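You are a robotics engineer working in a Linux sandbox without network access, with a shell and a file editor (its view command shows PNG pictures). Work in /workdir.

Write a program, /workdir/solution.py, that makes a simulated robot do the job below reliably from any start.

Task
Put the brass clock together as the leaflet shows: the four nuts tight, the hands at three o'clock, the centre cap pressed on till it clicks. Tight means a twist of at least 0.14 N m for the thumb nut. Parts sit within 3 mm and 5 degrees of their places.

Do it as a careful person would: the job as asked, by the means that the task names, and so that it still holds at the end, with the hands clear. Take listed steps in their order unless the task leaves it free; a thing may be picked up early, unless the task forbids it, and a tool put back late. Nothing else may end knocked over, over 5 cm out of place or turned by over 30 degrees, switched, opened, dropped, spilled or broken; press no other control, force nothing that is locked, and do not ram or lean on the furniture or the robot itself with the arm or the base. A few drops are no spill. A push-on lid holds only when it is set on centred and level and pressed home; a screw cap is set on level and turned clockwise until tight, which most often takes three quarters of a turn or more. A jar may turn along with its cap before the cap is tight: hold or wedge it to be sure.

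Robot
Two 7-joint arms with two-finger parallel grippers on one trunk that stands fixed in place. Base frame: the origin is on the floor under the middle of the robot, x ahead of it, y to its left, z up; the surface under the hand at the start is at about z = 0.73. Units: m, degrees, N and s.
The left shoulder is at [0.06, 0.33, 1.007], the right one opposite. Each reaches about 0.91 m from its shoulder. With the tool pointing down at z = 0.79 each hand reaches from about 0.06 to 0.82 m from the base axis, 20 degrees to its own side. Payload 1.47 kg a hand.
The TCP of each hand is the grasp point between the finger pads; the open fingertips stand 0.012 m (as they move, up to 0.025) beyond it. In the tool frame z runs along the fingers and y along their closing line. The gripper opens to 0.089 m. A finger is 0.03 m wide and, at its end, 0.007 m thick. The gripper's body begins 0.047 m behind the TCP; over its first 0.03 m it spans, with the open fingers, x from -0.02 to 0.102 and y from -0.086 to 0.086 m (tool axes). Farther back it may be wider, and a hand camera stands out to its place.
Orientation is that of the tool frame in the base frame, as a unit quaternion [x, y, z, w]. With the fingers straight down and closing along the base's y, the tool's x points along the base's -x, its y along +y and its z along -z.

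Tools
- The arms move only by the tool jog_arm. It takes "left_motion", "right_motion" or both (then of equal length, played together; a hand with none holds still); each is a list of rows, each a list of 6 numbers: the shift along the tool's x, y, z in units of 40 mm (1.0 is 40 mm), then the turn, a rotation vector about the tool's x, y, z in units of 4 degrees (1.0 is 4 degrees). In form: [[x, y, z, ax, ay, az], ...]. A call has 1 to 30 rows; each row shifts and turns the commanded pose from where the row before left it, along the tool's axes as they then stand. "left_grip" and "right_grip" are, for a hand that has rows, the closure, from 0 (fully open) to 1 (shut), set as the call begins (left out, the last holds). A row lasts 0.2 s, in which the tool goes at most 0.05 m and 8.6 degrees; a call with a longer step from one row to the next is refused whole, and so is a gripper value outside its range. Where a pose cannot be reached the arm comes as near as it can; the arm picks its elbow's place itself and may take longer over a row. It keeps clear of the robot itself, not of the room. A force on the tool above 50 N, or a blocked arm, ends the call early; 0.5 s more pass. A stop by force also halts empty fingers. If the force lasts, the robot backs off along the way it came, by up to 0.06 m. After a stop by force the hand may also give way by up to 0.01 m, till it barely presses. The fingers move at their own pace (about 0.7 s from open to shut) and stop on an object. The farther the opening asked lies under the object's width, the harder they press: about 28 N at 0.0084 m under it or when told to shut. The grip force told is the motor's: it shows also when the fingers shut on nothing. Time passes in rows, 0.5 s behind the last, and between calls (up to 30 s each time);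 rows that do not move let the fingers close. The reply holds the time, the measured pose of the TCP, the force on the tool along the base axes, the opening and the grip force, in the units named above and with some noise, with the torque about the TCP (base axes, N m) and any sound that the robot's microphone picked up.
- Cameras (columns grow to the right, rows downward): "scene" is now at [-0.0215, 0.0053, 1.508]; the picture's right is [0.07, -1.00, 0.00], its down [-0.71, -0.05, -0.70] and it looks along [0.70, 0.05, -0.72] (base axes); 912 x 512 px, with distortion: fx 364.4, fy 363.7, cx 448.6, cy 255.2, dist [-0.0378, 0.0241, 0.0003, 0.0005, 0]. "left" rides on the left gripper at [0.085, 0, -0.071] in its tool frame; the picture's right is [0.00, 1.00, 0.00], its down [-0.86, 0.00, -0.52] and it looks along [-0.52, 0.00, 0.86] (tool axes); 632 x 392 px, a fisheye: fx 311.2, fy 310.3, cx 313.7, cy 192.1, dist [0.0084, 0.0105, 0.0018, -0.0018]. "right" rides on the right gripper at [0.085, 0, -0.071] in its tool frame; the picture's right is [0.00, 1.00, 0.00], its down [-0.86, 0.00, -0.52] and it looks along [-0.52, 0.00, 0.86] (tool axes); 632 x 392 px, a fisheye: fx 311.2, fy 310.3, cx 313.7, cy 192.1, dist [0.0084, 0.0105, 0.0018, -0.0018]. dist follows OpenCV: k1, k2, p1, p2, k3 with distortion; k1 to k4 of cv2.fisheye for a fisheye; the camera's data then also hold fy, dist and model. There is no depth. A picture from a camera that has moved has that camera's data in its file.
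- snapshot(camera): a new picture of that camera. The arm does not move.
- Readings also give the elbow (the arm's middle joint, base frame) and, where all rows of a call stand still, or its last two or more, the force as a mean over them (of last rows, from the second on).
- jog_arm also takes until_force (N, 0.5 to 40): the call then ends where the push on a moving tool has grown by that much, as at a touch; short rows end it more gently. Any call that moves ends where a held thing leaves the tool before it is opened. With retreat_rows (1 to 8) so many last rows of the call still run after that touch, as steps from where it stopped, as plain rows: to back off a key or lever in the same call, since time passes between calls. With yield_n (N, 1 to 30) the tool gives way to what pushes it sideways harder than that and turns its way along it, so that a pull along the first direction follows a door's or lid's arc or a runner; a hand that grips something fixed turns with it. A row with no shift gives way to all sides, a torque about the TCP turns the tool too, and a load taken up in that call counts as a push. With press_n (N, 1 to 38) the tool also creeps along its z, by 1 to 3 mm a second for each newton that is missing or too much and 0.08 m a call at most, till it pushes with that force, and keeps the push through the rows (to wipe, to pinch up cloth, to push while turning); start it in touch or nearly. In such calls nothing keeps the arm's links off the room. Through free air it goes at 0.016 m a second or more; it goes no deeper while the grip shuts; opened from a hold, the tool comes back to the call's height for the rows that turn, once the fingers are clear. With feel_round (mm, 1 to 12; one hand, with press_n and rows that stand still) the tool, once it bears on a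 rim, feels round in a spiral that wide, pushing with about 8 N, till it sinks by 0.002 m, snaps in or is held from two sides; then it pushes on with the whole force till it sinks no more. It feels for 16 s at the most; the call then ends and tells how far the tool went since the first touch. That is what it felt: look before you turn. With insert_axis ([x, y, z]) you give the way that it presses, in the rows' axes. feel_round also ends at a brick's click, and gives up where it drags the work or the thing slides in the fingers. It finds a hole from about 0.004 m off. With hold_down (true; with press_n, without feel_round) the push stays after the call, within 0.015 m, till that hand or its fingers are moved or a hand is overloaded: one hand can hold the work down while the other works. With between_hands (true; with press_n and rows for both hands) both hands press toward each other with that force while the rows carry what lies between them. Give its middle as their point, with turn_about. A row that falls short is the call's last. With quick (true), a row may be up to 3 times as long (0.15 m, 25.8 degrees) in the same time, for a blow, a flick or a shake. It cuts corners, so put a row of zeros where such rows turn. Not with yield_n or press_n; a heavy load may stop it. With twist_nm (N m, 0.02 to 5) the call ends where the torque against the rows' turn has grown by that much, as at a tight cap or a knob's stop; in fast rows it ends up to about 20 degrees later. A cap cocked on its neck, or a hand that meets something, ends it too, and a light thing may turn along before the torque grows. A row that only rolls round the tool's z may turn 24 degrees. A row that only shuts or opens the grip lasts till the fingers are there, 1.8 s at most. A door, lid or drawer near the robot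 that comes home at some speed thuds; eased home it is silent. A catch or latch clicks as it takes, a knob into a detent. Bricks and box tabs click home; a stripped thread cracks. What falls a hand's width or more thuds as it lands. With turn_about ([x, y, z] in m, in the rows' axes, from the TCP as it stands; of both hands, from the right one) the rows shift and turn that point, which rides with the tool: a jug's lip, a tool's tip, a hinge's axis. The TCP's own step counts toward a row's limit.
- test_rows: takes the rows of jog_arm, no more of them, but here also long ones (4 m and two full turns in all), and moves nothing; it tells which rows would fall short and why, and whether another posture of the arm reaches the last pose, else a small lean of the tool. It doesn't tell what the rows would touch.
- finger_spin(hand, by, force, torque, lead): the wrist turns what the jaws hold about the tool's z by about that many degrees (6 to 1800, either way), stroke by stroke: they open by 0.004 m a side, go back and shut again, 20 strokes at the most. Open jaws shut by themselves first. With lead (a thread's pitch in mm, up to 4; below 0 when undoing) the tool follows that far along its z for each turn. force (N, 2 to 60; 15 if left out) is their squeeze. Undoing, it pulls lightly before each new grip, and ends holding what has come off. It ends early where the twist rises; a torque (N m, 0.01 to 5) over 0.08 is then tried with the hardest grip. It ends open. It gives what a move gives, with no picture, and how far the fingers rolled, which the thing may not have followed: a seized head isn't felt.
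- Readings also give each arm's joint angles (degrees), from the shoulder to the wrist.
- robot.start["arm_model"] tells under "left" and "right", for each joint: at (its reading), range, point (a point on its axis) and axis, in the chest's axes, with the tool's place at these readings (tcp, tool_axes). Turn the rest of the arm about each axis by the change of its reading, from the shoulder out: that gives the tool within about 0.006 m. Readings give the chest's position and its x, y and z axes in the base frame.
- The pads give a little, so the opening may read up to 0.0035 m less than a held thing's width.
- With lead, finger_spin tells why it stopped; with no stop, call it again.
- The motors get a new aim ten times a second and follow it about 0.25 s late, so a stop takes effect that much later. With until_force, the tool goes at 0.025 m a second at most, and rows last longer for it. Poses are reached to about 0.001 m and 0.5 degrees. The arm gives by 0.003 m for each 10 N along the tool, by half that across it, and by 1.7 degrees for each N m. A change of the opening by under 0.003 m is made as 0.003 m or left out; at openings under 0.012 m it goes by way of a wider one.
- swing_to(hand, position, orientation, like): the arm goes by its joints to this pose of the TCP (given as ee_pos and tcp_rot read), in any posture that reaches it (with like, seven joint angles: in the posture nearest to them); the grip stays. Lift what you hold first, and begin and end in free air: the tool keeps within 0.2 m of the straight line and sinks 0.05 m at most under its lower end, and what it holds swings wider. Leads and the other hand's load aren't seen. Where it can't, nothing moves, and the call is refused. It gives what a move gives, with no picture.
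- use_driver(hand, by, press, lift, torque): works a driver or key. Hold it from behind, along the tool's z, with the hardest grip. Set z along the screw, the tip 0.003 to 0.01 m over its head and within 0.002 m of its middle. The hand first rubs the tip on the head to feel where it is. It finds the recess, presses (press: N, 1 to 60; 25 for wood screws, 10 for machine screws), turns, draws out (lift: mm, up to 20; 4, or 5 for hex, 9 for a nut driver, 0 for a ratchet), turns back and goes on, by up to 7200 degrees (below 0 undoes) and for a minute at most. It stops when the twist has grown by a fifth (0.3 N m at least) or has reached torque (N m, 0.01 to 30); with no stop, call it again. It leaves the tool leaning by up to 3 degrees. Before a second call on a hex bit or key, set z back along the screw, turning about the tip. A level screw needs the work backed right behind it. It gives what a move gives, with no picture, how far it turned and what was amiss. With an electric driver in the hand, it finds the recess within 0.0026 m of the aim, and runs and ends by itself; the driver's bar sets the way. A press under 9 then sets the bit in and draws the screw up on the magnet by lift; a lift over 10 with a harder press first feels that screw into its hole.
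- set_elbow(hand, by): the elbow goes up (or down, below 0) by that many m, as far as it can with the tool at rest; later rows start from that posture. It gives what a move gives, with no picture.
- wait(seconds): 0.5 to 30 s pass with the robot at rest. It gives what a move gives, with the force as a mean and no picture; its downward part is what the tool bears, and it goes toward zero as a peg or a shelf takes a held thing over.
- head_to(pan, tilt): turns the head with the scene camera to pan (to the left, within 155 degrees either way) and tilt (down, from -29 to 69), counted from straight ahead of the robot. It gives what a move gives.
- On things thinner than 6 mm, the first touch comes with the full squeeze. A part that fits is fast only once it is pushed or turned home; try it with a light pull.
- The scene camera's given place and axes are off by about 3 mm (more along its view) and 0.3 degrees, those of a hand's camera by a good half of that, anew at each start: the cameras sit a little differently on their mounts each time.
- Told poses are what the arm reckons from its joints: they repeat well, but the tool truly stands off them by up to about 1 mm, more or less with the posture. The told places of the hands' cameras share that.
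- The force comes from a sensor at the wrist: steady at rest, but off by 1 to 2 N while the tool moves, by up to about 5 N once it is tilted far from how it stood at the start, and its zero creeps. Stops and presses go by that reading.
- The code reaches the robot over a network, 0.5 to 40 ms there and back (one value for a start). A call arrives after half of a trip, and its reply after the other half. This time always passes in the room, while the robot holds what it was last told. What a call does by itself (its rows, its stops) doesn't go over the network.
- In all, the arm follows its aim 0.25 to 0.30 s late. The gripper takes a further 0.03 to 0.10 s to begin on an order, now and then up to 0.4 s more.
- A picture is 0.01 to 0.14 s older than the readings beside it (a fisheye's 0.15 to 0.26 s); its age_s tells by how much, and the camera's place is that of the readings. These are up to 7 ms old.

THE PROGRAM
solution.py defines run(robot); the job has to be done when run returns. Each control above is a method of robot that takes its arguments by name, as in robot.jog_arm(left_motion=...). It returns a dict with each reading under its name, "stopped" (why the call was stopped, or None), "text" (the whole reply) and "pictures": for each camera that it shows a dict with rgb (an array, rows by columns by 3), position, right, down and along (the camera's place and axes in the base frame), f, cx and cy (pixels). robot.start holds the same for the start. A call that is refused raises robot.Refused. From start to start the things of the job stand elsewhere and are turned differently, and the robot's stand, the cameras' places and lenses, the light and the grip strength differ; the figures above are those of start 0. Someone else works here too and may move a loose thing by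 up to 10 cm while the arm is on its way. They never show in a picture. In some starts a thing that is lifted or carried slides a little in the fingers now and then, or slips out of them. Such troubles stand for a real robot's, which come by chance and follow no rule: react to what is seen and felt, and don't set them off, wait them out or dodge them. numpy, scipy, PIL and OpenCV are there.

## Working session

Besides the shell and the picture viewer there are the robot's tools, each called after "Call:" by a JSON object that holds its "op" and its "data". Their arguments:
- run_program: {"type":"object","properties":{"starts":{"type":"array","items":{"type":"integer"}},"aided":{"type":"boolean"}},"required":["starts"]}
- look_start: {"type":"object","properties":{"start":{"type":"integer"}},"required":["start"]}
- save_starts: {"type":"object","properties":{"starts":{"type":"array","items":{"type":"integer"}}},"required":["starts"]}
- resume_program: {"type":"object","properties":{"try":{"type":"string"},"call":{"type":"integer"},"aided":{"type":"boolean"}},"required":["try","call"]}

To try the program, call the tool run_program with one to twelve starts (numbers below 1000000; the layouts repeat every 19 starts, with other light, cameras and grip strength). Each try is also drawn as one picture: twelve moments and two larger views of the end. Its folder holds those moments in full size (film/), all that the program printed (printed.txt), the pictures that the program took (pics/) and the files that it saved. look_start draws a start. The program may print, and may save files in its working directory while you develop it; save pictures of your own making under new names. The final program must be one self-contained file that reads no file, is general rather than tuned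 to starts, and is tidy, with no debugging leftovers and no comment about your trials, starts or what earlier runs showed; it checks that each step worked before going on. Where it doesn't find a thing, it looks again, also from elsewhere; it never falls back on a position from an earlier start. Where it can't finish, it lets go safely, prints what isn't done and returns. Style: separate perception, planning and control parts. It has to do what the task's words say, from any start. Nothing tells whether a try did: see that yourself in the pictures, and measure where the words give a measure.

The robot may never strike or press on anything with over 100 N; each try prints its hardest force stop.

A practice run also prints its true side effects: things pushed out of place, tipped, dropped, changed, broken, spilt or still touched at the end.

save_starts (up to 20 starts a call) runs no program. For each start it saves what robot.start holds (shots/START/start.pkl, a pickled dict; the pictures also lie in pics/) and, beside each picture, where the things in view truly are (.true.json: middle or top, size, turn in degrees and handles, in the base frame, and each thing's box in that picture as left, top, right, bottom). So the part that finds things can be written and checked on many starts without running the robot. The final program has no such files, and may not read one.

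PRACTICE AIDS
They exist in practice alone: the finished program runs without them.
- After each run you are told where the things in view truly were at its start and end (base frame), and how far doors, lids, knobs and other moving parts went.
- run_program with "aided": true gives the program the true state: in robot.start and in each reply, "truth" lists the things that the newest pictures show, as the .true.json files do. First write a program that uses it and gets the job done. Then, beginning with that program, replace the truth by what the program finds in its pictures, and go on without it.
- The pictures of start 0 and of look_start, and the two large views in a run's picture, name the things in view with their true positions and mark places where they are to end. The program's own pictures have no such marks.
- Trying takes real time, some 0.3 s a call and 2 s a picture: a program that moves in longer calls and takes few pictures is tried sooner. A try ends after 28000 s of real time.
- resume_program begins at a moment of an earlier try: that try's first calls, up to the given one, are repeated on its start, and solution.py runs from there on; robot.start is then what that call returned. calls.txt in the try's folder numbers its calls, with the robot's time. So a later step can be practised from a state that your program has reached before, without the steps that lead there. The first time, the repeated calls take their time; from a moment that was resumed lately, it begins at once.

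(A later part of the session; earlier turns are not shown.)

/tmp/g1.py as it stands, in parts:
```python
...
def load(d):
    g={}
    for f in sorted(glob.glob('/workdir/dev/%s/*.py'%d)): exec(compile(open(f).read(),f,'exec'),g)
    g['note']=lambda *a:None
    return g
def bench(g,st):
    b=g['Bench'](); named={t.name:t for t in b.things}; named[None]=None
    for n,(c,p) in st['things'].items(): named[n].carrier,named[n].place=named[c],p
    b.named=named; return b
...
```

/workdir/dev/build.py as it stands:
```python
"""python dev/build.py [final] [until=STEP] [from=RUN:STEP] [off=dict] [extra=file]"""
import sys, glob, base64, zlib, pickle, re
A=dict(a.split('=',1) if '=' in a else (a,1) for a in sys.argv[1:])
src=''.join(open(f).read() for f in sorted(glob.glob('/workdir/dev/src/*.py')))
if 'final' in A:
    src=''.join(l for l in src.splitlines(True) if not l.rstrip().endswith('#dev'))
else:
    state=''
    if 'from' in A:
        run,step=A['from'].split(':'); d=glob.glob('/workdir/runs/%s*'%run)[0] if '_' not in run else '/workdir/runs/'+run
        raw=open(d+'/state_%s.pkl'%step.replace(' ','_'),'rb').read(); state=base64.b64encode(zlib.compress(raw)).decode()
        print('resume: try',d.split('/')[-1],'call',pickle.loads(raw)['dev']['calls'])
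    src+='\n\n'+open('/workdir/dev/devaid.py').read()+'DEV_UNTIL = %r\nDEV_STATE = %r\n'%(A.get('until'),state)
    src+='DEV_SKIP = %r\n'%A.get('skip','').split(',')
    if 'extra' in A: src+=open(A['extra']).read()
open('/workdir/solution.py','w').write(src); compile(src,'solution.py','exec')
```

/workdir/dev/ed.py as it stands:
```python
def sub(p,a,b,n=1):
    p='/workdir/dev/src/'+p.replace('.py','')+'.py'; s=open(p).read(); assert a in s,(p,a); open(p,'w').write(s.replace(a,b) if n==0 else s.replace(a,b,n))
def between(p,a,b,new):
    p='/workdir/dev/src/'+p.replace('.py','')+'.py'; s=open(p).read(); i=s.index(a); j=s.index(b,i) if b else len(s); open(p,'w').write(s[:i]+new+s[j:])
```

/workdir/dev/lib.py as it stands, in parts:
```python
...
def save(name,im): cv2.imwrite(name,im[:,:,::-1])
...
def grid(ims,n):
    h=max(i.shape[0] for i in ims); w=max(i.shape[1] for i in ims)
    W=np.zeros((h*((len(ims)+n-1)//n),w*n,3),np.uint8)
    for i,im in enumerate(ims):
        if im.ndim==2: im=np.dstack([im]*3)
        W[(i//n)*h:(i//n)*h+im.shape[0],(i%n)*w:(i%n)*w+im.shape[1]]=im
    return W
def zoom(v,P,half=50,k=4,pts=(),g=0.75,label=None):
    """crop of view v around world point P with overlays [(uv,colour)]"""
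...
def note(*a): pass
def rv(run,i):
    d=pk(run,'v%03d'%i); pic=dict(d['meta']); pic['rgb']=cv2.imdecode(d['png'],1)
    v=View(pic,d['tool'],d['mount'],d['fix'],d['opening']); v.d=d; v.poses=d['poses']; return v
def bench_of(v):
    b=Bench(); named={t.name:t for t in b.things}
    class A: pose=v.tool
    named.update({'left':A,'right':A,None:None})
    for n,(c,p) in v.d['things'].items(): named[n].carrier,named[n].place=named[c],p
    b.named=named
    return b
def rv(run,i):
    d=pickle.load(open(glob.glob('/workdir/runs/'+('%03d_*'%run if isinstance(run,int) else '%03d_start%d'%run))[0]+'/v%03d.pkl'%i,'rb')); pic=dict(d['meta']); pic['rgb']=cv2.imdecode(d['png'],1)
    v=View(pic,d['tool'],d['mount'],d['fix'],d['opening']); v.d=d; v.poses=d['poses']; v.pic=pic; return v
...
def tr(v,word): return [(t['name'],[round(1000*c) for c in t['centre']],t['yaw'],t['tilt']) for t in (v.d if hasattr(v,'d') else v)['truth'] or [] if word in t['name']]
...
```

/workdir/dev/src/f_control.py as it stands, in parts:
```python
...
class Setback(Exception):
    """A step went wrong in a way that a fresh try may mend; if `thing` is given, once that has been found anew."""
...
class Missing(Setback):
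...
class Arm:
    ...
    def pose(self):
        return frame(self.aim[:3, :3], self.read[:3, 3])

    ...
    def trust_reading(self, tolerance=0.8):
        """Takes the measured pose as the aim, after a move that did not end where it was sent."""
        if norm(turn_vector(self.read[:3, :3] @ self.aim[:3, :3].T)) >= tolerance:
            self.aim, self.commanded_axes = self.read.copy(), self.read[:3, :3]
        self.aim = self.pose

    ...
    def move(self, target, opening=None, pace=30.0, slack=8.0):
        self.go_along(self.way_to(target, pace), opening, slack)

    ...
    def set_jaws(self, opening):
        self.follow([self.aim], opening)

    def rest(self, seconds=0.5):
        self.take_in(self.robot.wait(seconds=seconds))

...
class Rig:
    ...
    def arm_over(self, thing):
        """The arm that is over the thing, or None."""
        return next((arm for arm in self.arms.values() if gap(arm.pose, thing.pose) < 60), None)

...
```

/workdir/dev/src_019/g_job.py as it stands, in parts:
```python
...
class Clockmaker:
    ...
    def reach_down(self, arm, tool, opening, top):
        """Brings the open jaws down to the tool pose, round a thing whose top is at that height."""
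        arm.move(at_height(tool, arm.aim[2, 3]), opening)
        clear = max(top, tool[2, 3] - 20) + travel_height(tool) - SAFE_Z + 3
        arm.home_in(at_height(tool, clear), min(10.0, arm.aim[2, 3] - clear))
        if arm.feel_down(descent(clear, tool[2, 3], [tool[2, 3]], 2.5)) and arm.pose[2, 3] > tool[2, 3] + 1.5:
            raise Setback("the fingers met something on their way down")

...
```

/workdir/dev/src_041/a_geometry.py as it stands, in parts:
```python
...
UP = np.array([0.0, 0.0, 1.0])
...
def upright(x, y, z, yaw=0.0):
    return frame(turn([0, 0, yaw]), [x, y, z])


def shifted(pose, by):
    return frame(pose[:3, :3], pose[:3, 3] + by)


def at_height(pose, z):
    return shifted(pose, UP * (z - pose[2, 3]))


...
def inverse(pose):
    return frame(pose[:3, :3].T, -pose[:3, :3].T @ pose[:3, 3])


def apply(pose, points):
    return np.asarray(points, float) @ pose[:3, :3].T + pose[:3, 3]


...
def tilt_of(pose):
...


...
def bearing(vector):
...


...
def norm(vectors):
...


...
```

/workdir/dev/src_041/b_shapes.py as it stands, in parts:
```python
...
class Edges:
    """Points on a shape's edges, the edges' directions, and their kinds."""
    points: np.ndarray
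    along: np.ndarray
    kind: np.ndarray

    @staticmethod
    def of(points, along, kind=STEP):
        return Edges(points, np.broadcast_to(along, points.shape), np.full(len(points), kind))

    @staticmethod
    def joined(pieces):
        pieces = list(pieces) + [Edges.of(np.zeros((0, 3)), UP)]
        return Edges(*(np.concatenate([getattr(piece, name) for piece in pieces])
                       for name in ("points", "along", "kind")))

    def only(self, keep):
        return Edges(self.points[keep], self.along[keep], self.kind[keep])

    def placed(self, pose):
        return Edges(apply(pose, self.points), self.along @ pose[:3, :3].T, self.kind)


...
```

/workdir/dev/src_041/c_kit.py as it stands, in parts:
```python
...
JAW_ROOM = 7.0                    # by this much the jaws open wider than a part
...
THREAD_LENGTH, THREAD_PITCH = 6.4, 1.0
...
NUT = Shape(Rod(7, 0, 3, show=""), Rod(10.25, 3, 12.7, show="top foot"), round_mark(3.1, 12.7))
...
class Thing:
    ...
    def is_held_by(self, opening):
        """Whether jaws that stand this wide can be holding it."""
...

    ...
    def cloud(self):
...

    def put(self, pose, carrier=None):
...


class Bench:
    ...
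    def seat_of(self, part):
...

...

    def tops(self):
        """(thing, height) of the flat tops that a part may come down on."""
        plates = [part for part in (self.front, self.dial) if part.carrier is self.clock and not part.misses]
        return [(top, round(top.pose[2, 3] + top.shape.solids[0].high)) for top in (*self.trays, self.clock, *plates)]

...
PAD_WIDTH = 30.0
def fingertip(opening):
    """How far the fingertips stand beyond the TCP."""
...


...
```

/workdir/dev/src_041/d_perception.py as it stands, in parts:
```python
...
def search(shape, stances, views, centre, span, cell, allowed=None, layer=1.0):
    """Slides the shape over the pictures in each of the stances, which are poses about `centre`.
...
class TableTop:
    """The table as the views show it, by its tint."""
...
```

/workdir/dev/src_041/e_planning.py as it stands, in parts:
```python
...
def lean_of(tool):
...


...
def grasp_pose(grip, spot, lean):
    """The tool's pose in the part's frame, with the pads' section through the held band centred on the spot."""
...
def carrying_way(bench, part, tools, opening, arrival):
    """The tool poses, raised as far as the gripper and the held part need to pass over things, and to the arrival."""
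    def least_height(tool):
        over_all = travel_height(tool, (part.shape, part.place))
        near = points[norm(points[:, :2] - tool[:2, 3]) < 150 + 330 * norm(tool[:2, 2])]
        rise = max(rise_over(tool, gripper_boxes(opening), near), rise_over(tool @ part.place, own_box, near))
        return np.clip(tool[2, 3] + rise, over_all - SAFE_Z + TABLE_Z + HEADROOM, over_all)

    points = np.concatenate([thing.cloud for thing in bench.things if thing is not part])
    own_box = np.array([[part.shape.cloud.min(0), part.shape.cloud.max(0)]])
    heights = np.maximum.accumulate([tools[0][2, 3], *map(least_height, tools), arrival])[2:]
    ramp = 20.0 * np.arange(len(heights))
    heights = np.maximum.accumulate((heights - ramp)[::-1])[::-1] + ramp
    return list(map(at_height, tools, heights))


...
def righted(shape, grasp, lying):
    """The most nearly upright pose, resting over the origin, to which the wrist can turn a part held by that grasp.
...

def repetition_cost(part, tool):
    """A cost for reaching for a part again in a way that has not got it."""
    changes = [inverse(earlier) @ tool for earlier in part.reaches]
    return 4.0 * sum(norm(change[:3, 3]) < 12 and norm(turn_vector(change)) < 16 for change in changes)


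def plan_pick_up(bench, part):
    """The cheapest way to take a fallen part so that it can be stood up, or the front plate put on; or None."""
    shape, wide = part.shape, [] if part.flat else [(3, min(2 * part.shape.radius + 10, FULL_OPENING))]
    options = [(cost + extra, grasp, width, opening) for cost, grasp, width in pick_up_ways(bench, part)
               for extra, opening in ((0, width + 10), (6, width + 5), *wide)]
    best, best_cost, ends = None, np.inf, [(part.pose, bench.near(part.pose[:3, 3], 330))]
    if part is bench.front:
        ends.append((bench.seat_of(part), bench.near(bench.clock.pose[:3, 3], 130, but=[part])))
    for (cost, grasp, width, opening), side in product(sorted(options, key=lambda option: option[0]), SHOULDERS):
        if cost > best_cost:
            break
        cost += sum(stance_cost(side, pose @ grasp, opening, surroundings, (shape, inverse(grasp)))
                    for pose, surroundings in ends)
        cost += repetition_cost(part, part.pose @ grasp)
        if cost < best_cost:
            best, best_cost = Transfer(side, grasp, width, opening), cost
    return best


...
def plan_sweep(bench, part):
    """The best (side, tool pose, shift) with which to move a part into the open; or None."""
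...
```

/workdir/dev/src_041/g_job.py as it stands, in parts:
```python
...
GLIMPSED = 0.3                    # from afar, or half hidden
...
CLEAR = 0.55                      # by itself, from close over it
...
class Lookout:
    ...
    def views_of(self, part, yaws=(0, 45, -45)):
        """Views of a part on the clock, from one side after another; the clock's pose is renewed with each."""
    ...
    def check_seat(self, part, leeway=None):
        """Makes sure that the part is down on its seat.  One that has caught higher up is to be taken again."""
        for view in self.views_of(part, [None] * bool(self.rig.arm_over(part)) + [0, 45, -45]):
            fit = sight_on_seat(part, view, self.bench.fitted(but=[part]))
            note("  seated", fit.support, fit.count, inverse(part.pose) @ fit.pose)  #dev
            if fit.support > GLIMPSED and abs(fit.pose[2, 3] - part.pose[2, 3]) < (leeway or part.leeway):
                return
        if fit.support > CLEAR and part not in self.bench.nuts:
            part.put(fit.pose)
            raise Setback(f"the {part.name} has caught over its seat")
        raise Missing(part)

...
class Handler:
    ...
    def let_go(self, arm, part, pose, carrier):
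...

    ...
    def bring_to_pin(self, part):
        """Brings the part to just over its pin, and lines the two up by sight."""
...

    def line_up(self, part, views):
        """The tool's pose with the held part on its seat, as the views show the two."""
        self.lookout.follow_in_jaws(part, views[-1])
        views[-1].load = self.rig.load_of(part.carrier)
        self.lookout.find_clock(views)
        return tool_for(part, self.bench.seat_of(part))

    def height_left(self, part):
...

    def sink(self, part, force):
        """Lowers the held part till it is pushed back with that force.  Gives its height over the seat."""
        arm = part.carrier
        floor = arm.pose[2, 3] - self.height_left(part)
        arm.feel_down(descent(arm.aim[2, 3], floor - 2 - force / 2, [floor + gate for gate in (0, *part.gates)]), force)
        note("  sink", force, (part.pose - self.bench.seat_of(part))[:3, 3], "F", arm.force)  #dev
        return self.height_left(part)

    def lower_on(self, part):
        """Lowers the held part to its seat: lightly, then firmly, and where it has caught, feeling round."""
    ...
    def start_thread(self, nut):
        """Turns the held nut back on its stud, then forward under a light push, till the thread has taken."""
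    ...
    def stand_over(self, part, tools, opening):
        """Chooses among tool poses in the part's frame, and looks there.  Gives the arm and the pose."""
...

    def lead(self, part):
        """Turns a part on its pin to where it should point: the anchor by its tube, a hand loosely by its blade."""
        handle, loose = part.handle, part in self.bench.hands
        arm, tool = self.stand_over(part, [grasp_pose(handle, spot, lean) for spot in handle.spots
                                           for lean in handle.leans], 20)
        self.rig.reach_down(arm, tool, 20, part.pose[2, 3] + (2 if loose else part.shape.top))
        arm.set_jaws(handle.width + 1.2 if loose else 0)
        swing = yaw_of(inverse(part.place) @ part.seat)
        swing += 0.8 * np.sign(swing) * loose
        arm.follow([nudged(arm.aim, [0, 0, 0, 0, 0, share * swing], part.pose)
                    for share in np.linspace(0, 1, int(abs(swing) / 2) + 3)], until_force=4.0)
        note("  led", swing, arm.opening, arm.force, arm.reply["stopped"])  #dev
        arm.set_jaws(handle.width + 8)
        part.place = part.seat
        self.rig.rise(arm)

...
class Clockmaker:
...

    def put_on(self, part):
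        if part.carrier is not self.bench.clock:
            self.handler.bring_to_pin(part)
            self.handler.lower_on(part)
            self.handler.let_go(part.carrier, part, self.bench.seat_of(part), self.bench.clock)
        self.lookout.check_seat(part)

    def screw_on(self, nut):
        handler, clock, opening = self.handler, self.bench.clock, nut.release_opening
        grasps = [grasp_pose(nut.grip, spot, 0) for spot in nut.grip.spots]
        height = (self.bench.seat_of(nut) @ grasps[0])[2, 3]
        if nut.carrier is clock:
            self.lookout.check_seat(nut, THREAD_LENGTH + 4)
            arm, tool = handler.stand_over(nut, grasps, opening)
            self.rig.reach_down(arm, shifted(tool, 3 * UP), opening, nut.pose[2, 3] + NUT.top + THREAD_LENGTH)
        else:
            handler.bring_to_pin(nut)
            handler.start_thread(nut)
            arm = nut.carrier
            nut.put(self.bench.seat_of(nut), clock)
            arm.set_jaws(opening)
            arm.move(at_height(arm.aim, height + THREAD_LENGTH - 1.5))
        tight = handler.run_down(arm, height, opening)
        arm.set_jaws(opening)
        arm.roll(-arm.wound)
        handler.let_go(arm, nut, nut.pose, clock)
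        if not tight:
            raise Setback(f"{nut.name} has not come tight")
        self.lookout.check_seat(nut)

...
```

```bash
cd /workdir; python - <<'E'
exec(open('/workdir/dev/ed.py').read())
sub('g_job.py','''        for view in self.views_of(part, [None] * bool(self.rig.arm_over(part)) + [0, 45, -45]):
''','''        least = GLIMPSED if part in (*self.bench.hands, self.bench.cap) else CLEAR
        for view in self.views_of(part, [None] * bool(self.rig.arm_over(part)) + [0, 45, -45]):
''')
sub('g_job.py','''            if fit.support > GLIMPSED and abs(fit.pose[2, 3] - part.pose[2, 3]) < (leeway or part.leeway):''',
'''            if fit.support > least and abs(fit.pose[2, 3] - part.pose[2, 3]) < (leeway or part.leeway):''')
sub('g_job.py','''    def line_up(self, part, views):
        """The tool's pose with the held part on its seat, as the views show the two."""
''','''    @staticmethod
    def check_hold(part):
        if not part.is_held_by(part.carrier.opening):
            raise Setback(f"the {part.name} has slipped out")

    def line_up(self, part, views):
        """The tool's pose with the held part on its seat, as the views show the two."""
        self.check_hold(part)
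''')
sub('g_job.py','''"F", arm.force)  #dev
        return self.height_left(part)
''','''"F", arm.force)  #dev
        self.check_hold(part)
        return self.height_left(part)
''')
sub('g_job.py','''    def lead(self, part):
''','''    def feel_for(self, part, rise=0.0):
        """Makes sure by touch that a part is on its pin.  Gives the arm, its jaws open round the part."""
        grip, part.girth = part.grip, part.grip.width
        grasps = [grasp_pose(grip, spot, lean) for lean in grip.leans[:1 if part.shape is NUT else 2]
                  for spot in grip.spots]
        arm, tool = self.stand_over(part, grasps, part.release_opening)
        self.rig.reach_down(arm, shifted(tool, rise * UP), part.release_opening, part.cloud[:, 2].max() + 8, part)
        arm.set_jaws(0)
        note("  felt for", part.name, arm.opening)  #dev
        if not part.is_held_by(arm.opening):
            raise Missing(part)
        arm.set_jaws(part.release_opening)
        return arm

    def lead(self, part):
''')
between('g_job.py','''    def put_on(self, part):''','''        tight = handler.run_down''','''    def put_on(self, part):
        if part.carrier is self.bench.clock:
            self.lookout.check_seat(part)
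            arm = self.handler.feel_for(part)
        else:
            self.handler.bring_to_pin(part)
            self.handler.lower_on(part)
            arm = part.carrier
        self.handler.let_go(arm, part, self.bench.seat_of(part), self.bench.clock)
        self.lookout.check_seat(part)

    def screw_on(self, nut):
        handler, clock, opening = self.handler, self.bench.clock, nut.grip.width + JAW_ROOM
        height = (self.bench.seat_of(nut) @ grasp_pose(nut.grip, nut.grip.spots[0], 0))[2, 3]
        if nut.carrier is clock:
            self.lookout.check_seat(nut, THREAD_LENGTH + 4)
            arm = handler.feel_for(nut, THREAD_LENGTH / 2)
        else:
            handler.bring_to_pin(nut)
            handler.start_thread(nut)
            arm = nut.carrier
            nut.put(self.bench.seat_of(nut), clock)
            arm.set_jaws(opening)
            arm.move(at_height(arm.aim, height + THREAD_LENGTH - 1.5))
''')
E
cat dev/ed.py; sed -n '/def put_on/,/def point/p' dev/src/g_job.py
python - <<'E'
# opening while held, in old logs: does it ever leave the band?
import glob,re,collections
d=collections.defaultdict(list)
for f in sorted(glob.glob('/workdir/runs/028_*')+glob.glob('/workdir/runs/032_*')+glob.glob('/workdir/runs/025_*')):
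    try: log=open(f+'/log.txt').read().split('\n')
    except: continue
    calls={int(log[i].split()[0]):log[i+1] for i in range(0,len(log)-1,2)}
    name=None
    for l in open(f+'/notes.txt'):
        m=re.match(r'c(\d+) v\S+ +take (.*?) (left|right) ',l)
        if m: name,side=re.sub(r' \d','',m[2]),m[3]
        m=re.match(r'c(\d+) v\S+ +sink',l)
        if m:
            w=re.search(side+r'_grip_width: ([\d.]+)',calls[int(m[1])])
            if w: d[name].append(1000*float(w[1]))
for k,v in d.items(): print(k,len(v),min(v),max(v))
E
```

```text
def sub(p,a,b,n=1):
    p='/workdir/dev/src/'+p.replace('.py','')+'.py'; s=open(p).read(); assert a in s,(p,a); open(p,'w').write(s.replace(a,b) if n==0 else s.replace(a,b,n))
def between(p,a,b,new):
    p='/workdir/dev/src/'+p.replace('.py','')+'.py'; s=open(p).read(); i=s.index(a); j=s.index(b,i) if b else len(s); open(p,'w').write(s[:i]+new+s[j:])
    def put_on(self, part):
        if part.carrier is self.bench.clock:
            self.lookout.check_seat(part)
            arm = self.handler.feel_for(part)
        else:
            self.handler.bring_to_pin(part)
            self.handler.lower_on(part)
            arm = part.carrier
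        self.handler.let_go(arm, part, self.bench.seat_of(part), self.bench.clock)
        self.lookout.check_seat(part)

    def screw_on(self, nut):
        handler, clock, opening = self.handler, self.bench.clock, nut.grip.width + JAW_ROOM
        height = (self.bench.seat_of(nut) @ grasp_pose(nut.grip, nut.grip.spots[0], 0))[2, 3]
        if nut.carrier is clock:
            self.lookout.check_seat(nut, THREAD_LENGTH + 4)
            arm = handler.feel_for(nut, THREAD_LENGTH / 2)
        else:
            handler.bring_to_pin(nut)
            handler.start_thread(nut)
            arm = nut.carrier
            nut.put(self.bench.seat_of(nut), clock)
            arm.set_jaws(opening)
            arm.move(at_height(arm.aim, height + THREAD_LENGTH - 1.5))
        tight = handler.run_down(arm, height, opening)
        arm.set_jaws(opening)
        arm.roll(-arm.wound)
        handler.let_go(arm, nut, nut.pose, clock)
        if not tight:
            raise Setback(f"{nut.name} has not come tight")
        self.lookout.check_seat(nut)

    def point(self, parts, yaws):
anchor 19 9.2 10.1
pillar 104 14.3 15.6
escape wheel 20 9.1 10.1
barrel 19 9.2 10.1
large wheel 23 9.1 10.1
medium wheel 17 9.1 10.1
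front plate 27 10.7 11.299999999999999
nut 70 21.1 22.1
dial 20 17.1 21.8
hour wheel 27 11.9 12.9
hour hand 34 13.299999999999999 14.1
minute hand 20 13.899999999999999 14.1
cap 30 14.7 15.0
```

```bash
cd /workdir; python - <<'E'
exec(open('/workdir/dev/ed.py').read())
sub('g_job.py','''        grasps = [grasp_pose(grip, spot, lean) for lean in grip.leans[:1 if part.shape is NUT else 2]
                  for spot in grip.spots]
''','''        leans = (0,) if part in self.bench.nuts else grip.leans
        grasps = [grasp_pose(grip, spot, lean) for lean in leans for spot in grip.spots]
''')
E
python dev/build.py until=escape_wheel
```

```text
(no output)
```

Call:
{"op": "run_program", "data": {"starts": [305], "aided": true}}

```text
start 305: the program ran to its end; ended at 221 s after 140 calls; force stops 0; side effects: none; picture: runs/042_start305/film.png
truly, at the start (base frame, m): clock back plate middle [0.791, 0.06, 0.783], turned -78.0 degrees; spring barrel middle [0.698, 0.415, 0.767], turned -82.0 degrees; escape wheel middle [0.618, 0.313, 0.767], turned -82.0 degrees; clock anchor middle [0.606, 0.399, 0.767], turned -82.0 degrees; large clock wheel middle [0.711, 0.321, 0.767], turned -82.0 degrees; medium clock wheel middle [0.722, 0.236, 0.767], turned -82.0 degrees; hour wheel middle [0.628, 0.234, 0.752], turned -82.0 degrees; clock pillar middle [0.663, -0.142, 0.767], turned -98.0 degrees; clock pillar middle [0.656, -0.187, 0.767], turned -98.0 degrees; clock pillar middle [0.649, -0.232, 0.767], turned -98.0 degrees; clock pillar middle [0.643, -0.276, 0.767], turned -98.0 degrees; hour hand middle [0.616, -0.322, 0.748], turned -98.0 degrees; minute hand middle [0.616, -0.363, 0.748], turned -98.0 degrees; clock front plate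 middle [0.827, -0.129, 0.752], turned -88.0 degrees; clock dial middle [0.815, -0.299, 0.739], turned -86.0 degrees; thumb nut middle [0.605, -0.134, 0.75], turned -98.0 degrees
truly, at the end (base frame, m): clock back plate middle [0.623, 0.004, 0.783], turned -89.0 degrees; spring barrel middle [0.698, 0.415, 0.767], turned -82.0 degrees; escape wheel middle [0.649, -0.006, 0.769], turned -103.0 degrees; clock anchor middle [0.657, 0.023, 0.769], turned -105.0 degrees; large clock wheel middle [0.711, 0.321, 0.767], turned -82.0 degrees; medium clock wheel middle [0.722, 0.236, 0.767], turned -82.0 degrees; hour wheel middle [0.628, 0.234, 0.752], turned -82.0 degrees; clock pillar middle [0.663, -0.142, 0.767], turned -98.0 degrees; clock pillar middle [0.656, -0.187, 0.767], turned -98.0 degrees; clock pillar middle [0.649, -0.232, 0.767], turned -98.0 degrees; clock pillar middle [0.643, -0.276, 0.767], turned -98.0 degrees; hour hand middle [0.616, -0.322, 0.748], turned -98.0 degrees; minute hand middle [0.616, -0.363, 0.748], turned -98.0 degrees; clock front plate middle [0.827, -0.129, 0.752], turned -88.0 degrees; clock dial middle [0.815, -0.299, 0.739], turned -86.0 degrees; thumb nut middle [0.605, -0.134, 0.75], turned -98.0 degrees
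The clock is together.
```

```bash
cd /workdir; sed -n 64,90p dev/devaid.py; cat > dev/x_305.py <<'E'
_restore = dev_restore
def dev_restore(maker):
    _restore(maker)
    for arm in maker.rig.arms.values():
        arm.rest(); arm.trust_reading(0.0)
    w = maker.bench.wheels[1]; w.origin = (w.carrier, w.place); w.carrier, w.place = maker.bench.clock, w.seat
TRIES = 8
E
python dev/build.py from=042_start305:anchor until=escape_wheel extra=dev/x_305.py
```

```text
    if not DEV_STATE: return
    import zlib
    state = pickle.loads(zlib.decompress(base64.b64decode(DEV_STATE)))
    DEV.update(state["dev"]); DEV["calls"] += 1
    named = {t.name: t for t in maker.bench.things}; named.update(maker.rig.arms); named[None] = None
    for n, (c, p) in state["things"].items(): named[n].carrier, named[n].place = named[c], squared_up(p)
    if state["table"]: maker.bench.table = TableTop.__new__(TableTop); maker.bench.table.maps = state["table"]
    for s, v in state["arms"].items(): vars(maker.rig.arms[s]).update(v)
    for n, p in state.get("seats", {}).items(): named[n].seat = p
resume: try 042_start305 call 108
```

Call:
{"op": "resume_program", "data": {"try": "041_start305", "call": 122, "aided": true}}

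```text
start 305: the program ran to its end; ended at 1086 s after 387 calls; force stops 0; side effects: none; picture: runs/043_start305/film.png
truly, at the start (base frame, m): clock back plate middle [0.791, 0.06, 0.783], turned -78.0 degrees; spring barrel middle [0.698, 0.415, 0.767], turned -82.0 degrees; escape wheel middle [0.618, 0.313, 0.767], turned -82.0 degrees; clock anchor middle [0.606, 0.399, 0.767], turned -82.0 degrees; large clock wheel middle [0.711, 0.321, 0.767], turned -82.0 degrees; medium clock wheel middle [0.722, 0.236, 0.767], turned -82.0 degrees; hour wheel middle [0.628, 0.234, 0.752], turned -82.0 degrees; clock pillar middle [0.663, -0.142, 0.767], turned -98.0 degrees; clock pillar middle [0.656, -0.187, 0.767], turned -98.0 degrees; clock pillar middle [0.649, -0.232, 0.767], turned -98.0 degrees; clock pillar middle [0.643, -0.276, 0.767], turned -98.0 degrees; hour hand middle [0.616, -0.322, 0.748], turned -98.0 degrees; minute hand middle [0.616, -0.363, 0.748], turned -98.0 degrees; clock front plate middle [0.827, -0.129, 0.752], turned -88.0 degrees; clock dial middle [0.815, -0.299, 0.739], turned -86.0 degrees; thumb nut middle [0.605, -0.134, 0.75], turned -98.0 degrees
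truly, at the end (base frame, m): clock back plate middle [0.621, 0.006, 0.783], turned -87.0 degrees; spring barrel middle [0.698, 0.415, 0.767], turned -82.0 degrees; escape wheel middle [0.605, 0.479, 0.75], turned -162.0 degrees; clock anchor middle [0.625, 0.108, 0.753], turned 101.0 degrees; large clock wheel middle [0.711, 0.321, 0.767], turned -82.0 degrees; medium clock wheel middle [0.722, 0.236, 0.767], turned -82.0 degrees; hour wheel middle [0.628, 0.234, 0.752], turned -82.0 degrees; clock pillar middle [0.663, -0.142, 0.767], turned -98.0 degrees; clock pillar middle [0.656, -0.187, 0.767], turned -98.0 degrees; clock pillar middle [0.649, -0.232, 0.767], turned -98.0 degrees; clock pillar middle [0.643, -0.276, 0.767], turned -98.0 degrees; hour hand middle [0.616, -0.322, 0.748], turned -98.0 degrees; minute hand middle [0.616, -0.363, 0.748], turned -98.0 degrees; clock front plate middle [0.827, -0.129, 0.752], turned -88.0 degrees; clock dial middle [0.815, -0.299, 0.739], turned -86.0 degrees; thumb nut middle [0.605, -0.134, 0.75], turned -98.0 degrees
Setback: the escape wheel is not where it was
Setback: the escape wheel is not where it was
Setback: the escape wheel is not where it was
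Setback: the escape wheel is not where it was
Setback: the escape wheel is not where it was
Setback: the escape wheel is not where it was
Setback: the escape wheel is not where it was
Setback: the escape wheel is not where it was
Not done: put on the escape wheel
```

```bash
cd /workdir; cut -c1-210 runs/043_start305/notes.txt | grep -v "carry\|sink\|clock \|in hand\|hold\|spin\|thread\|SWUNG"; ls runs/043_start305/pics | wc -l
```

```text
c113 v18   seated 0.34 101 (-0.16 -0.18 2.20 yaw -0.00)
c116 v19   seated 0.35 99 (0.00 0.06 0.36 yaw 0.00)
c119 v20   seated 0.30 100 (-0.00 -0.03 1.08 yaw -0.00)
c122 v21   seated 0.37 100 (-0.16 -0.11 1.51 yaw 0.00)
c122 v21 SETBACK the escape wheel is not where it was
c138 v25 find escape wheel (703.48 -122.28 730.00 yaw -0.00) s0.18 n100 (649.02 -3.66 744.00 yaw 0.00) s0.00 n0 (590.23 -114.64 744.00 yaw 0.00) s0.33 n101 was (649.02 -3.66 746.00 yaw 1.44)
c147 v28   examined escape wheel (645.04 19.18 766.21 yaw -126.62 tilt 107.6) s0.59 n310 middle [632.74 1.67 759.42] heading -125
c158 v31   examined escape wheel (646.53 19.10 766.45 yaw -125.57 tilt 109.0) s0.60 n280 middle [634.57 1.57 759.14] heading -124
c158 v31   found escape wheel (646.53 19.10 766.45 yaw -125.57 tilt 109.0)
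c161 v32 take escape wheel left yaw -124 lean -35 (646.67 19.14 766.47 yaw -125.27 tilt 109.1) s0.78 n100 [0.15 0.03 0.02]
c169 v33   gripped w 38.0 off [-0.88 1.65 -0.11] F [-1.60 1.90 1.10] (645.85 19.15 766.43 yaw -124.06 tilt 109.0) s0.40 n106 moved [-0.82 0.01 -0.02]
c169 v33 SETBACK the escape wheel is not where it was
c190 v37 find escape wheel (709.49 57.10 730.00 yaw 0.00) s0.12 n98 (646.67 19.14 744.00 yaw 0.00) s0.00 n0 (646.67 19.14 744.00 yaw 0.00) s0.00 n0 was (646.67 19.14 766.45 yaw -125.27 tilt 109.1)
c199 v40   examined escape wheel (644.05 5.31 744.19 yaw 170.02 tilt 2.3) s0.44 n302 middle [644.56 6.03 766.62] heading 55
c208 v43   examined escape wheel (648.78 11.08 743.88 yaw 130.00 tilt 3.5) s0.46 n268 middle [649.27 9.81 766.29] heading -69
c213 v44 take escape wheel right yaw 56 lean 45 (646.31 18.57 766.45 yaw -126.69 tilt 109.1) s0.71 n97 [-0.37 -0.57 -0.01]
c221 v45   gripped w 32.3 off [-0.89 -3.65 0.13] F [-4.40 -2.80 1.50] (646.39 19.05 766.45 yaw -126.74 tilt 109.1) s0.53 n111 moved [0.08 0.49 -0.01]
c221 v45 SETBACK the escape wheel is not where it was
c243 v49 find escape wheel (618.69 -96.82 730.00 yaw -0.00) s0.20 n100 (646.31 18.57 744.00 yaw 0.00) s0.00 n0 (646.31 18.57 744.00 yaw 0.00) s0.00 n0 was (646.31 18.57 766.45 yaw -126.69 tilt 109.1)
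c252 v52   examined escape wheel (648.02 22.59 751.48 yaw -100.32 tilt 49.6) s0.42 n292 middle [644.76 5.81 766.03] heading -101
c261 v55   examined escape wheel (648.44 12.93 747.24 yaw -129.61 tilt 13.5) s0.48 n332 middle [646.05 8.26 769.07] heading -117
c264 v56 take escape wheel left yaw -125 lean -35 (647.39 18.80 766.46 yaw -127.11 tilt 109.1) s0.71 n100 [1.08 0.23 0.01]
c272 v57   gripped w 37.6 off [-0.82 1.23 -0.44] F [-3.10 2.90 0.80] (647.23 18.58 766.41 yaw -127.01 tilt 109.1) s0.36 n109 moved [-0.16 -0.22 -0.04]
c272 v57 SETBACK the escape wheel is not where it was
c293 v61 find escape wheel (592.58 -92.93 730.00 yaw -0.00) s0.23 n101 (647.39 18.80 744.00 yaw 0.00) s0.00 n0 (647.39 18.80 744.00 yaw 0.00) s0.00 n0 was (647.39 18.80 766.45 yaw -127.11 tilt 109.1)
c302 v64   examined escape wheel (646.37 5.96 744.34 yaw 60.00 tilt 1.0) s0.48 n295 middle [646.34 6.36 766.78] heading 95
c311 v67   examined escape wheel (647.73 19.14 765.75 yaw -128.78 tilt 111.4) s0.53 n284 middle [635.41 2.25 757.56] heading -126
c316 v68 take escape wheel right yaw 54 lean 25 (646.71 19.09 766.43 yaw -125.57 tilt 109.1) s0.62 n108 [-0.68 0.29 -0.02]
c324 v69   gripped w 38.0 off [-0.25 -1.23 0.99] F [-3.10 0.40 0.20] (647.10 19.54 766.45 yaw -125.42 tilt 109.1) s0.49 n109 moved [0.39 0.44 -0.00]
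c324 v69 SETBACK the escape wheel is not where it was
c346 v73 find escape wheel (710.24 59.55 730.00 yaw -0.00) s0.15 n99 (646.71 19.09 744.00 yaw 0.00) s0.00 n0 (646.71 19.09 744.00 yaw 0.00) s0.00 n0 was (646.71 19.09 766.45 yaw -125.57 tilt 109.1)
c355 v76   examined escape wheel (647.48 17.98 767.03 yaw -123.40 tilt 109.9) s0.49 n282 middle [635.26 0.77 759.38] heading -125
c364 v79   examined escape wheel (648.42 18.62 766.77 yaw -125.92 tilt 112.1) s0.58 n288 middle [635.93 1.99 758.32] heading -127
c364 v79   found escape wheel (648.42 18.62 766.77 yaw -125.92 tilt 112.1)
c369 v80 take escape wheel right yaw 53 lean 5 (647.88 18.66 766.79 yaw -126.20 tilt 112.1) s0.62 n110 [-0.54 0.04 0.01]
c377 v81   gripped w 10.1 off [0.14 1.20 -0.18] F [2.50 -1.70 -0.20] (648.27 18.44 766.77 yaw -127.47 tilt 112.1) s0.28 n8 moved [0.39 -0.22 -0.00]
c377 v81 SETBACK the escape wheel is not where it was
c399 v85 find escape wheel (735.54 -65.10 730.00 yaw 0.00) s0.21 n100 (647.88 18.66 744.00 yaw 0.00) s0.00 n0 (647.88 18.66 744.00 yaw 0.00) s0.00 n0 was (647.88 18.66 766.77 yaw -126.20 tilt 112.1)
c408 v88   examined escape wheel (644.84 1.73 746.56 yaw 170.07 tilt 6.9) s0.43 n330 middle [645.42 4.38 768.85] heading 78
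c417 v91   examined escape wheel (647.98 17.88 765.75 yaw -124.05 tilt 111.6) s0.56 n287 middle [635.87 0.88 757.50] heading -125
c417 v91   found escape wheel (647.98 17.88 765.75 yaw -124.05 tilt 111.6)
c420 v92 take escape wheel left yaw -125 lean 5 (647.64 18.03 765.76 yaw -120.65 tilt 111.6) s0.64 n102 [-0.34 0.15 0.01]
c428 v93   gripped w 10.1 off [-0.67 -0.24 0.03] F [3.20 -0.20 0.10] (647.94 18.73 765.77 yaw -120.34 tilt 111.6) s0.46 n81 moved [0.30 0.70 0.02]
c428 v93 park (624.67 119.65 750.74 yaw 104.35 tilt 111.6)
c433 v93   set down [-1.61 -0.49 -0.97] [0.70 0.30 0.40] lean 5 (624.67 119.65 750.74 yaw 104.35 tilt 111.6)
c436 v93 SETBACK the escape wheel is not where it was
c454 v97 find escape wheel (618.38 126.01 730.00 yaw -0.00) s0.49 n98 (610.25 200.07 744.00 yaw -0.00) s0.36 n100 (624.67 119.65 744.00 yaw 0.00) s0.00 n0 was (624.67 119.65 750.74 yaw 104.35 tilt 111.6)
c463 v100   examined escape wheel (623.90 122.40 748.11 yaw 98.55 tilt 104.8) s0.47 n346 middle [620.55 143.84 742.36] heading 99
c472 v103   examined escape wheel (623.52 121.45 748.60 yaw 99.90 tilt 110.1) s0.56 n349 middle [619.88 142.21 740.87] heading 100
c472 v103   found escape wheel (623.52 121.45 748.73 yaw 99.90 tilt 110.1)
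c475 v104 take escape wheel left yaw 100 lean -5 (623.87 121.12 748.74 yaw 100.13 tilt 110.2) s0.69 n110 [0.35 -0.33 0.01]
c483 v105   gripped w 9.2 off [0.49 0.58 -0.02] F [0.40 0.20 0.50] (624.37 120.70 748.73 yaw 100.09 tilt 110.2) s0.60 n35 moved [0.50 -0.42 -0.00]
c483 v105 park (610.01 465.50 734.35 yaw 90.15 tilt 40.2)
c487 v105   set down [-2.41 -1.34 -0.45] [0.50 0.40 0.70] lean 65 (610.01 465.50 734.35 yaw 90.15 tilt 40.2)
c490 v105 SETBACK the escape wheel is not where it was
c495 v105 END ['put on the escape wheel']
176
```

```bash
cd /workdir; cat > /tmp/z.py <<'E'
exec(open('/workdir/dev/lib.py').read())
R=(43,305); ims=[]
for i in (29,30,31,32,33,45,69,81,93,101,104,105):
    v=rv(R,i); P=[640,10,760] if i<100 else [623,130,742]
    ims.append(zoom(v,P,60 if i not in (33,45,69,81,93,105) else 120,4 if i not in (33,45,69,81,93,105) else 2,label='v%d'%i)); print(i,tr(v,'escape'),tr(v,'anchor'))
save('/tmp/a.png',grid(ims,4))
E
python /tmp/z.py
```

```text
29 [('escape wheel', [634, 2, 758], -40.0, 109)] [('clock anchor', [655, 26, 769], -132.0, 0)]
30 [('escape wheel', [634, 2, 758], -40.0, 109)] [('clock anchor', [655, 26, 769], -132.0, 0)]
31 [('escape wheel', [634, 2, 758], -40.0, 109)] [('clock anchor', [655, 26, 769], -132.0, 0)]
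32 [('escape wheel', [634, 2, 758], -40.0, 109)] [('clock anchor', [655, 26, 769], -132.0, 0)]
33 [('escape wheel', [635, 2, 758], -40.0, 109)] [('clock anchor', [656, 26, 769], -132.0, 0)]
45 [('escape wheel', [635, 2, 758], -40.0, 109)] [('clock anchor', [656, 26, 769], -132.0, 0)]
69 [('escape wheel', [635, 2, 758], -40.0, 109)] [('clock anchor', [656, 25, 769], -132.0, 0)]
81 [('escape wheel', [635, 0, 760], -40.0, 103)] [('clock anchor', [655, 26, 769], -126.0, 0)]
93 [('escape wheel', [636, 1, 759], -39.0, 106)] [('clock anchor', [654, 27, 769], -124.0, 0)]
101 [('escape wheel', [618, 141, 742], -175.0, 109)] [('clock anchor', [625, 108, 753], 101.0, 0)]
104 [('escape wheel', [618, 141, 742], -175.0, 109)] [('clock anchor', [625, 108, 753], 101.0, 0)]
105 [('escape wheel', [620, 141, 742], -177.0, 110)] [('clock anchor', [625, 108, 753], 101.0, 0)]
```

View /tmp/a.png

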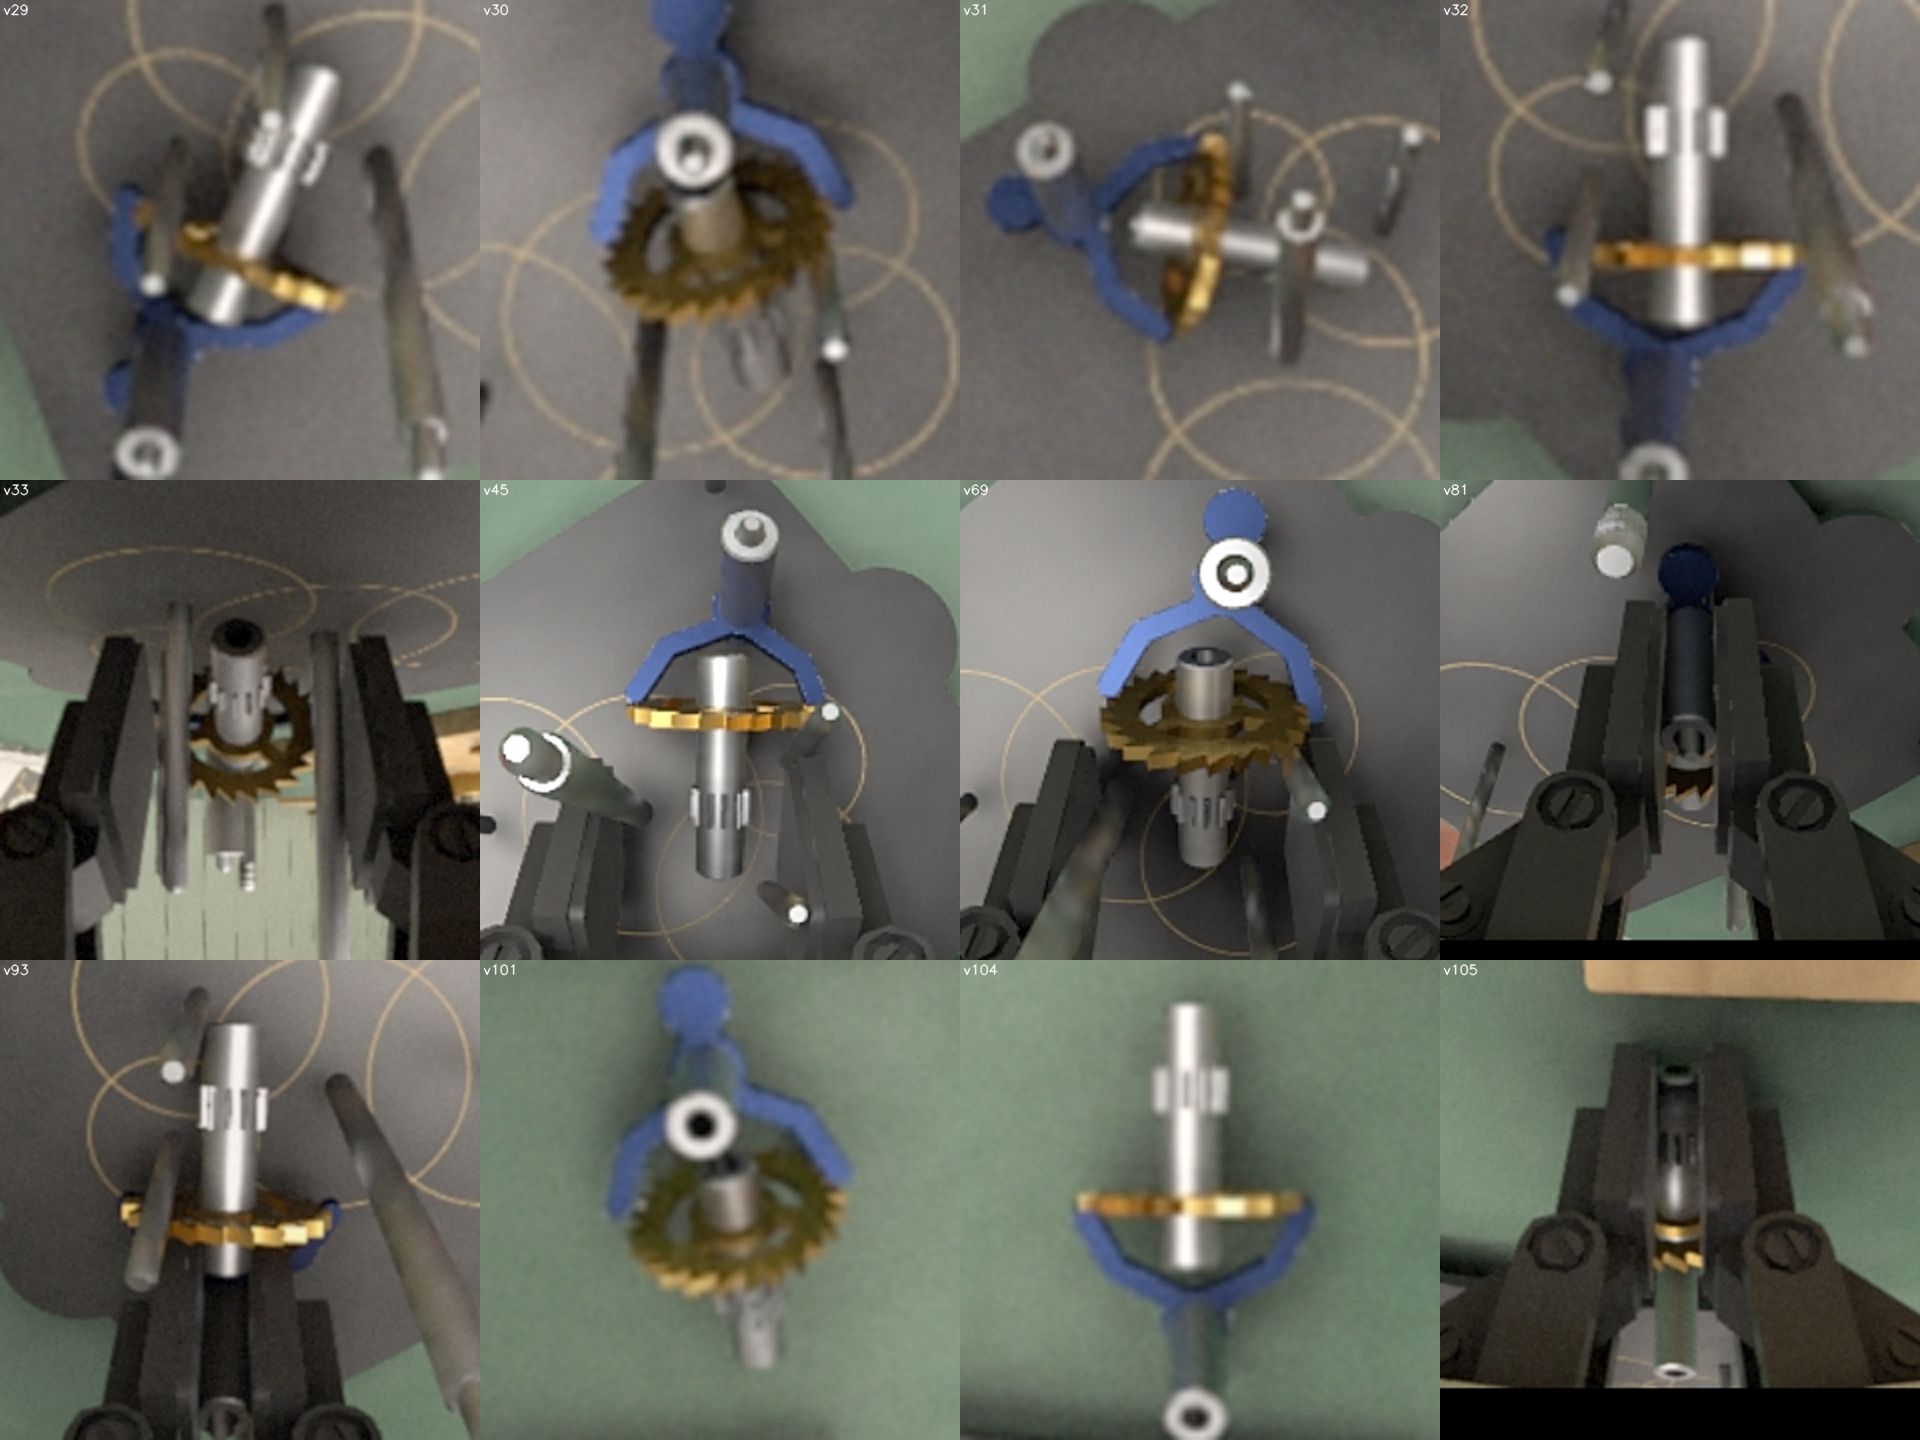

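```bash
cd /workdir; python - <<'E'
exec(open('/workdir/dev/ed.py').read())
sub('e_planning.py','''def repetition_cost(part, tool):''','''def pinches(tool, opening, points):
    """Whether jaws that shut from that opening would catch any of the points."""
    x, y, z = apply(inverse(tool), points).T
    return bool(np.any((abs(x) < PAD_WIDTH / 2 + 1.5) & (abs(y) < opening / 2) & (z < fingertip(opening) + 0.5)))


def repetition_cost(part, tool):''')
sub('e_planning.py','''    if part is bench.front:
        ends.append(''','''    strangers = bench.cloud(but=part)
    strangers = strangers[norm(strangers - part.pose[:3, 3]) < 130]
    if part is bench.front:
        ends.append(''')
sub('e_planning.py','''        if cost > best_cost:
            break
        cost += sum(''','''        if cost > best_cost:
            break
        if pinches(part.pose @ grasp, opening, strangers):
            continue
        cost += sum(''')
sub('e_planning.py','''np.concatenate([thing.cloud for thing in bench.things if thing is not part])''','bench.cloud(but=part)',0)
sub('c_kit.py','''    def tops(self):''','''    def cloud(self, but):
        """Points on all things but one."""
        return np.concatenate([thing.cloud for thing in self.things if thing is not but])

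    def tops(self):''')
E
sed -n '/def cloud/,+14p' dev/src/b_shapes.py; grep -n "cloud" dev/src/b_shapes.py
cat > /tmp/t.py <<'E'
exec(open('/workdir/dev/lib.py').read())
import time
v=rv((43,305),32); b=bench_of(v); w=b.wheels[1]; w.fallen=True
st=pickle.load(open('/workdir/runs/042_start305/state_anchor.pkl','rb')); b.table=TableTop.__new__(TableTop); b.table.maps=st['table']
for k in range(2):
    t=time.time(); p=plan_pick_up(b,w); print(time.time()-t)
    if p: T=w.pose@p.grasp; print(p.side,p.width,p.opening,'lean',lean_of(T),bearing(T[:3,0]),apply(inverse(T),apply(w.pose,[[0,0,0],[0,0,45]])),tilt_of(righted(w.shape,p.grasp,w.pose)))
    else: print(None, plan_sweep(b,w))
    b.anchor.put(upright(600,200,730))
E
python /tmp/t.py
```

```text
53:        self.lines, self.facing, self.cloud = lines, facing, np.zeros((0, 3))
96:        self.cloud = np.concatenate([wall + z * UP for z in np.linspace(low, high, int((high - low) / 5) + 2)]
133:        self.cloud = np.concatenate([self.rim + low * UP, self.rim + high * UP, face[figure(face) < 0] + high * UP])
147:        self.cloud = np.concatenate([solid.cloud for solid in solids])
148:        self.radius, self.top = norm(self.cloud[:, :2]).max(), self.cloud[:, 2].max()
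155:        return frame(axes, -np.r_[axes[:2, 2] * self.top / 2, (self.cloud @ axes[2]).min()])
159:        widest = max(self.solids, key=lambda solid: norm(solid.cloud[:, :2]).max(initial=0))
166:        heights = -(axes[..., 2, :] @ (self.cloud - self.middle(np.eye(4))).T).min(-1)
191:        self.shape, self.pose, self.cloud = shape, pose, apply(pose, shape.cloud)
0.471926212310791
None None
0.49457740783691406
None ('left', array([[ -0.1 ,  -0.99,  -0.1 , 640.44],
       [ -0.7 ,   0.14,  -0.7 ,  13.88],
       [  0.71,   0.  ,  -0.71, 804.85],
       [  0.  ,   0.  ,   0.  ,   1.  ]]), array([-16.86,  41.72,   0.  ]))
```

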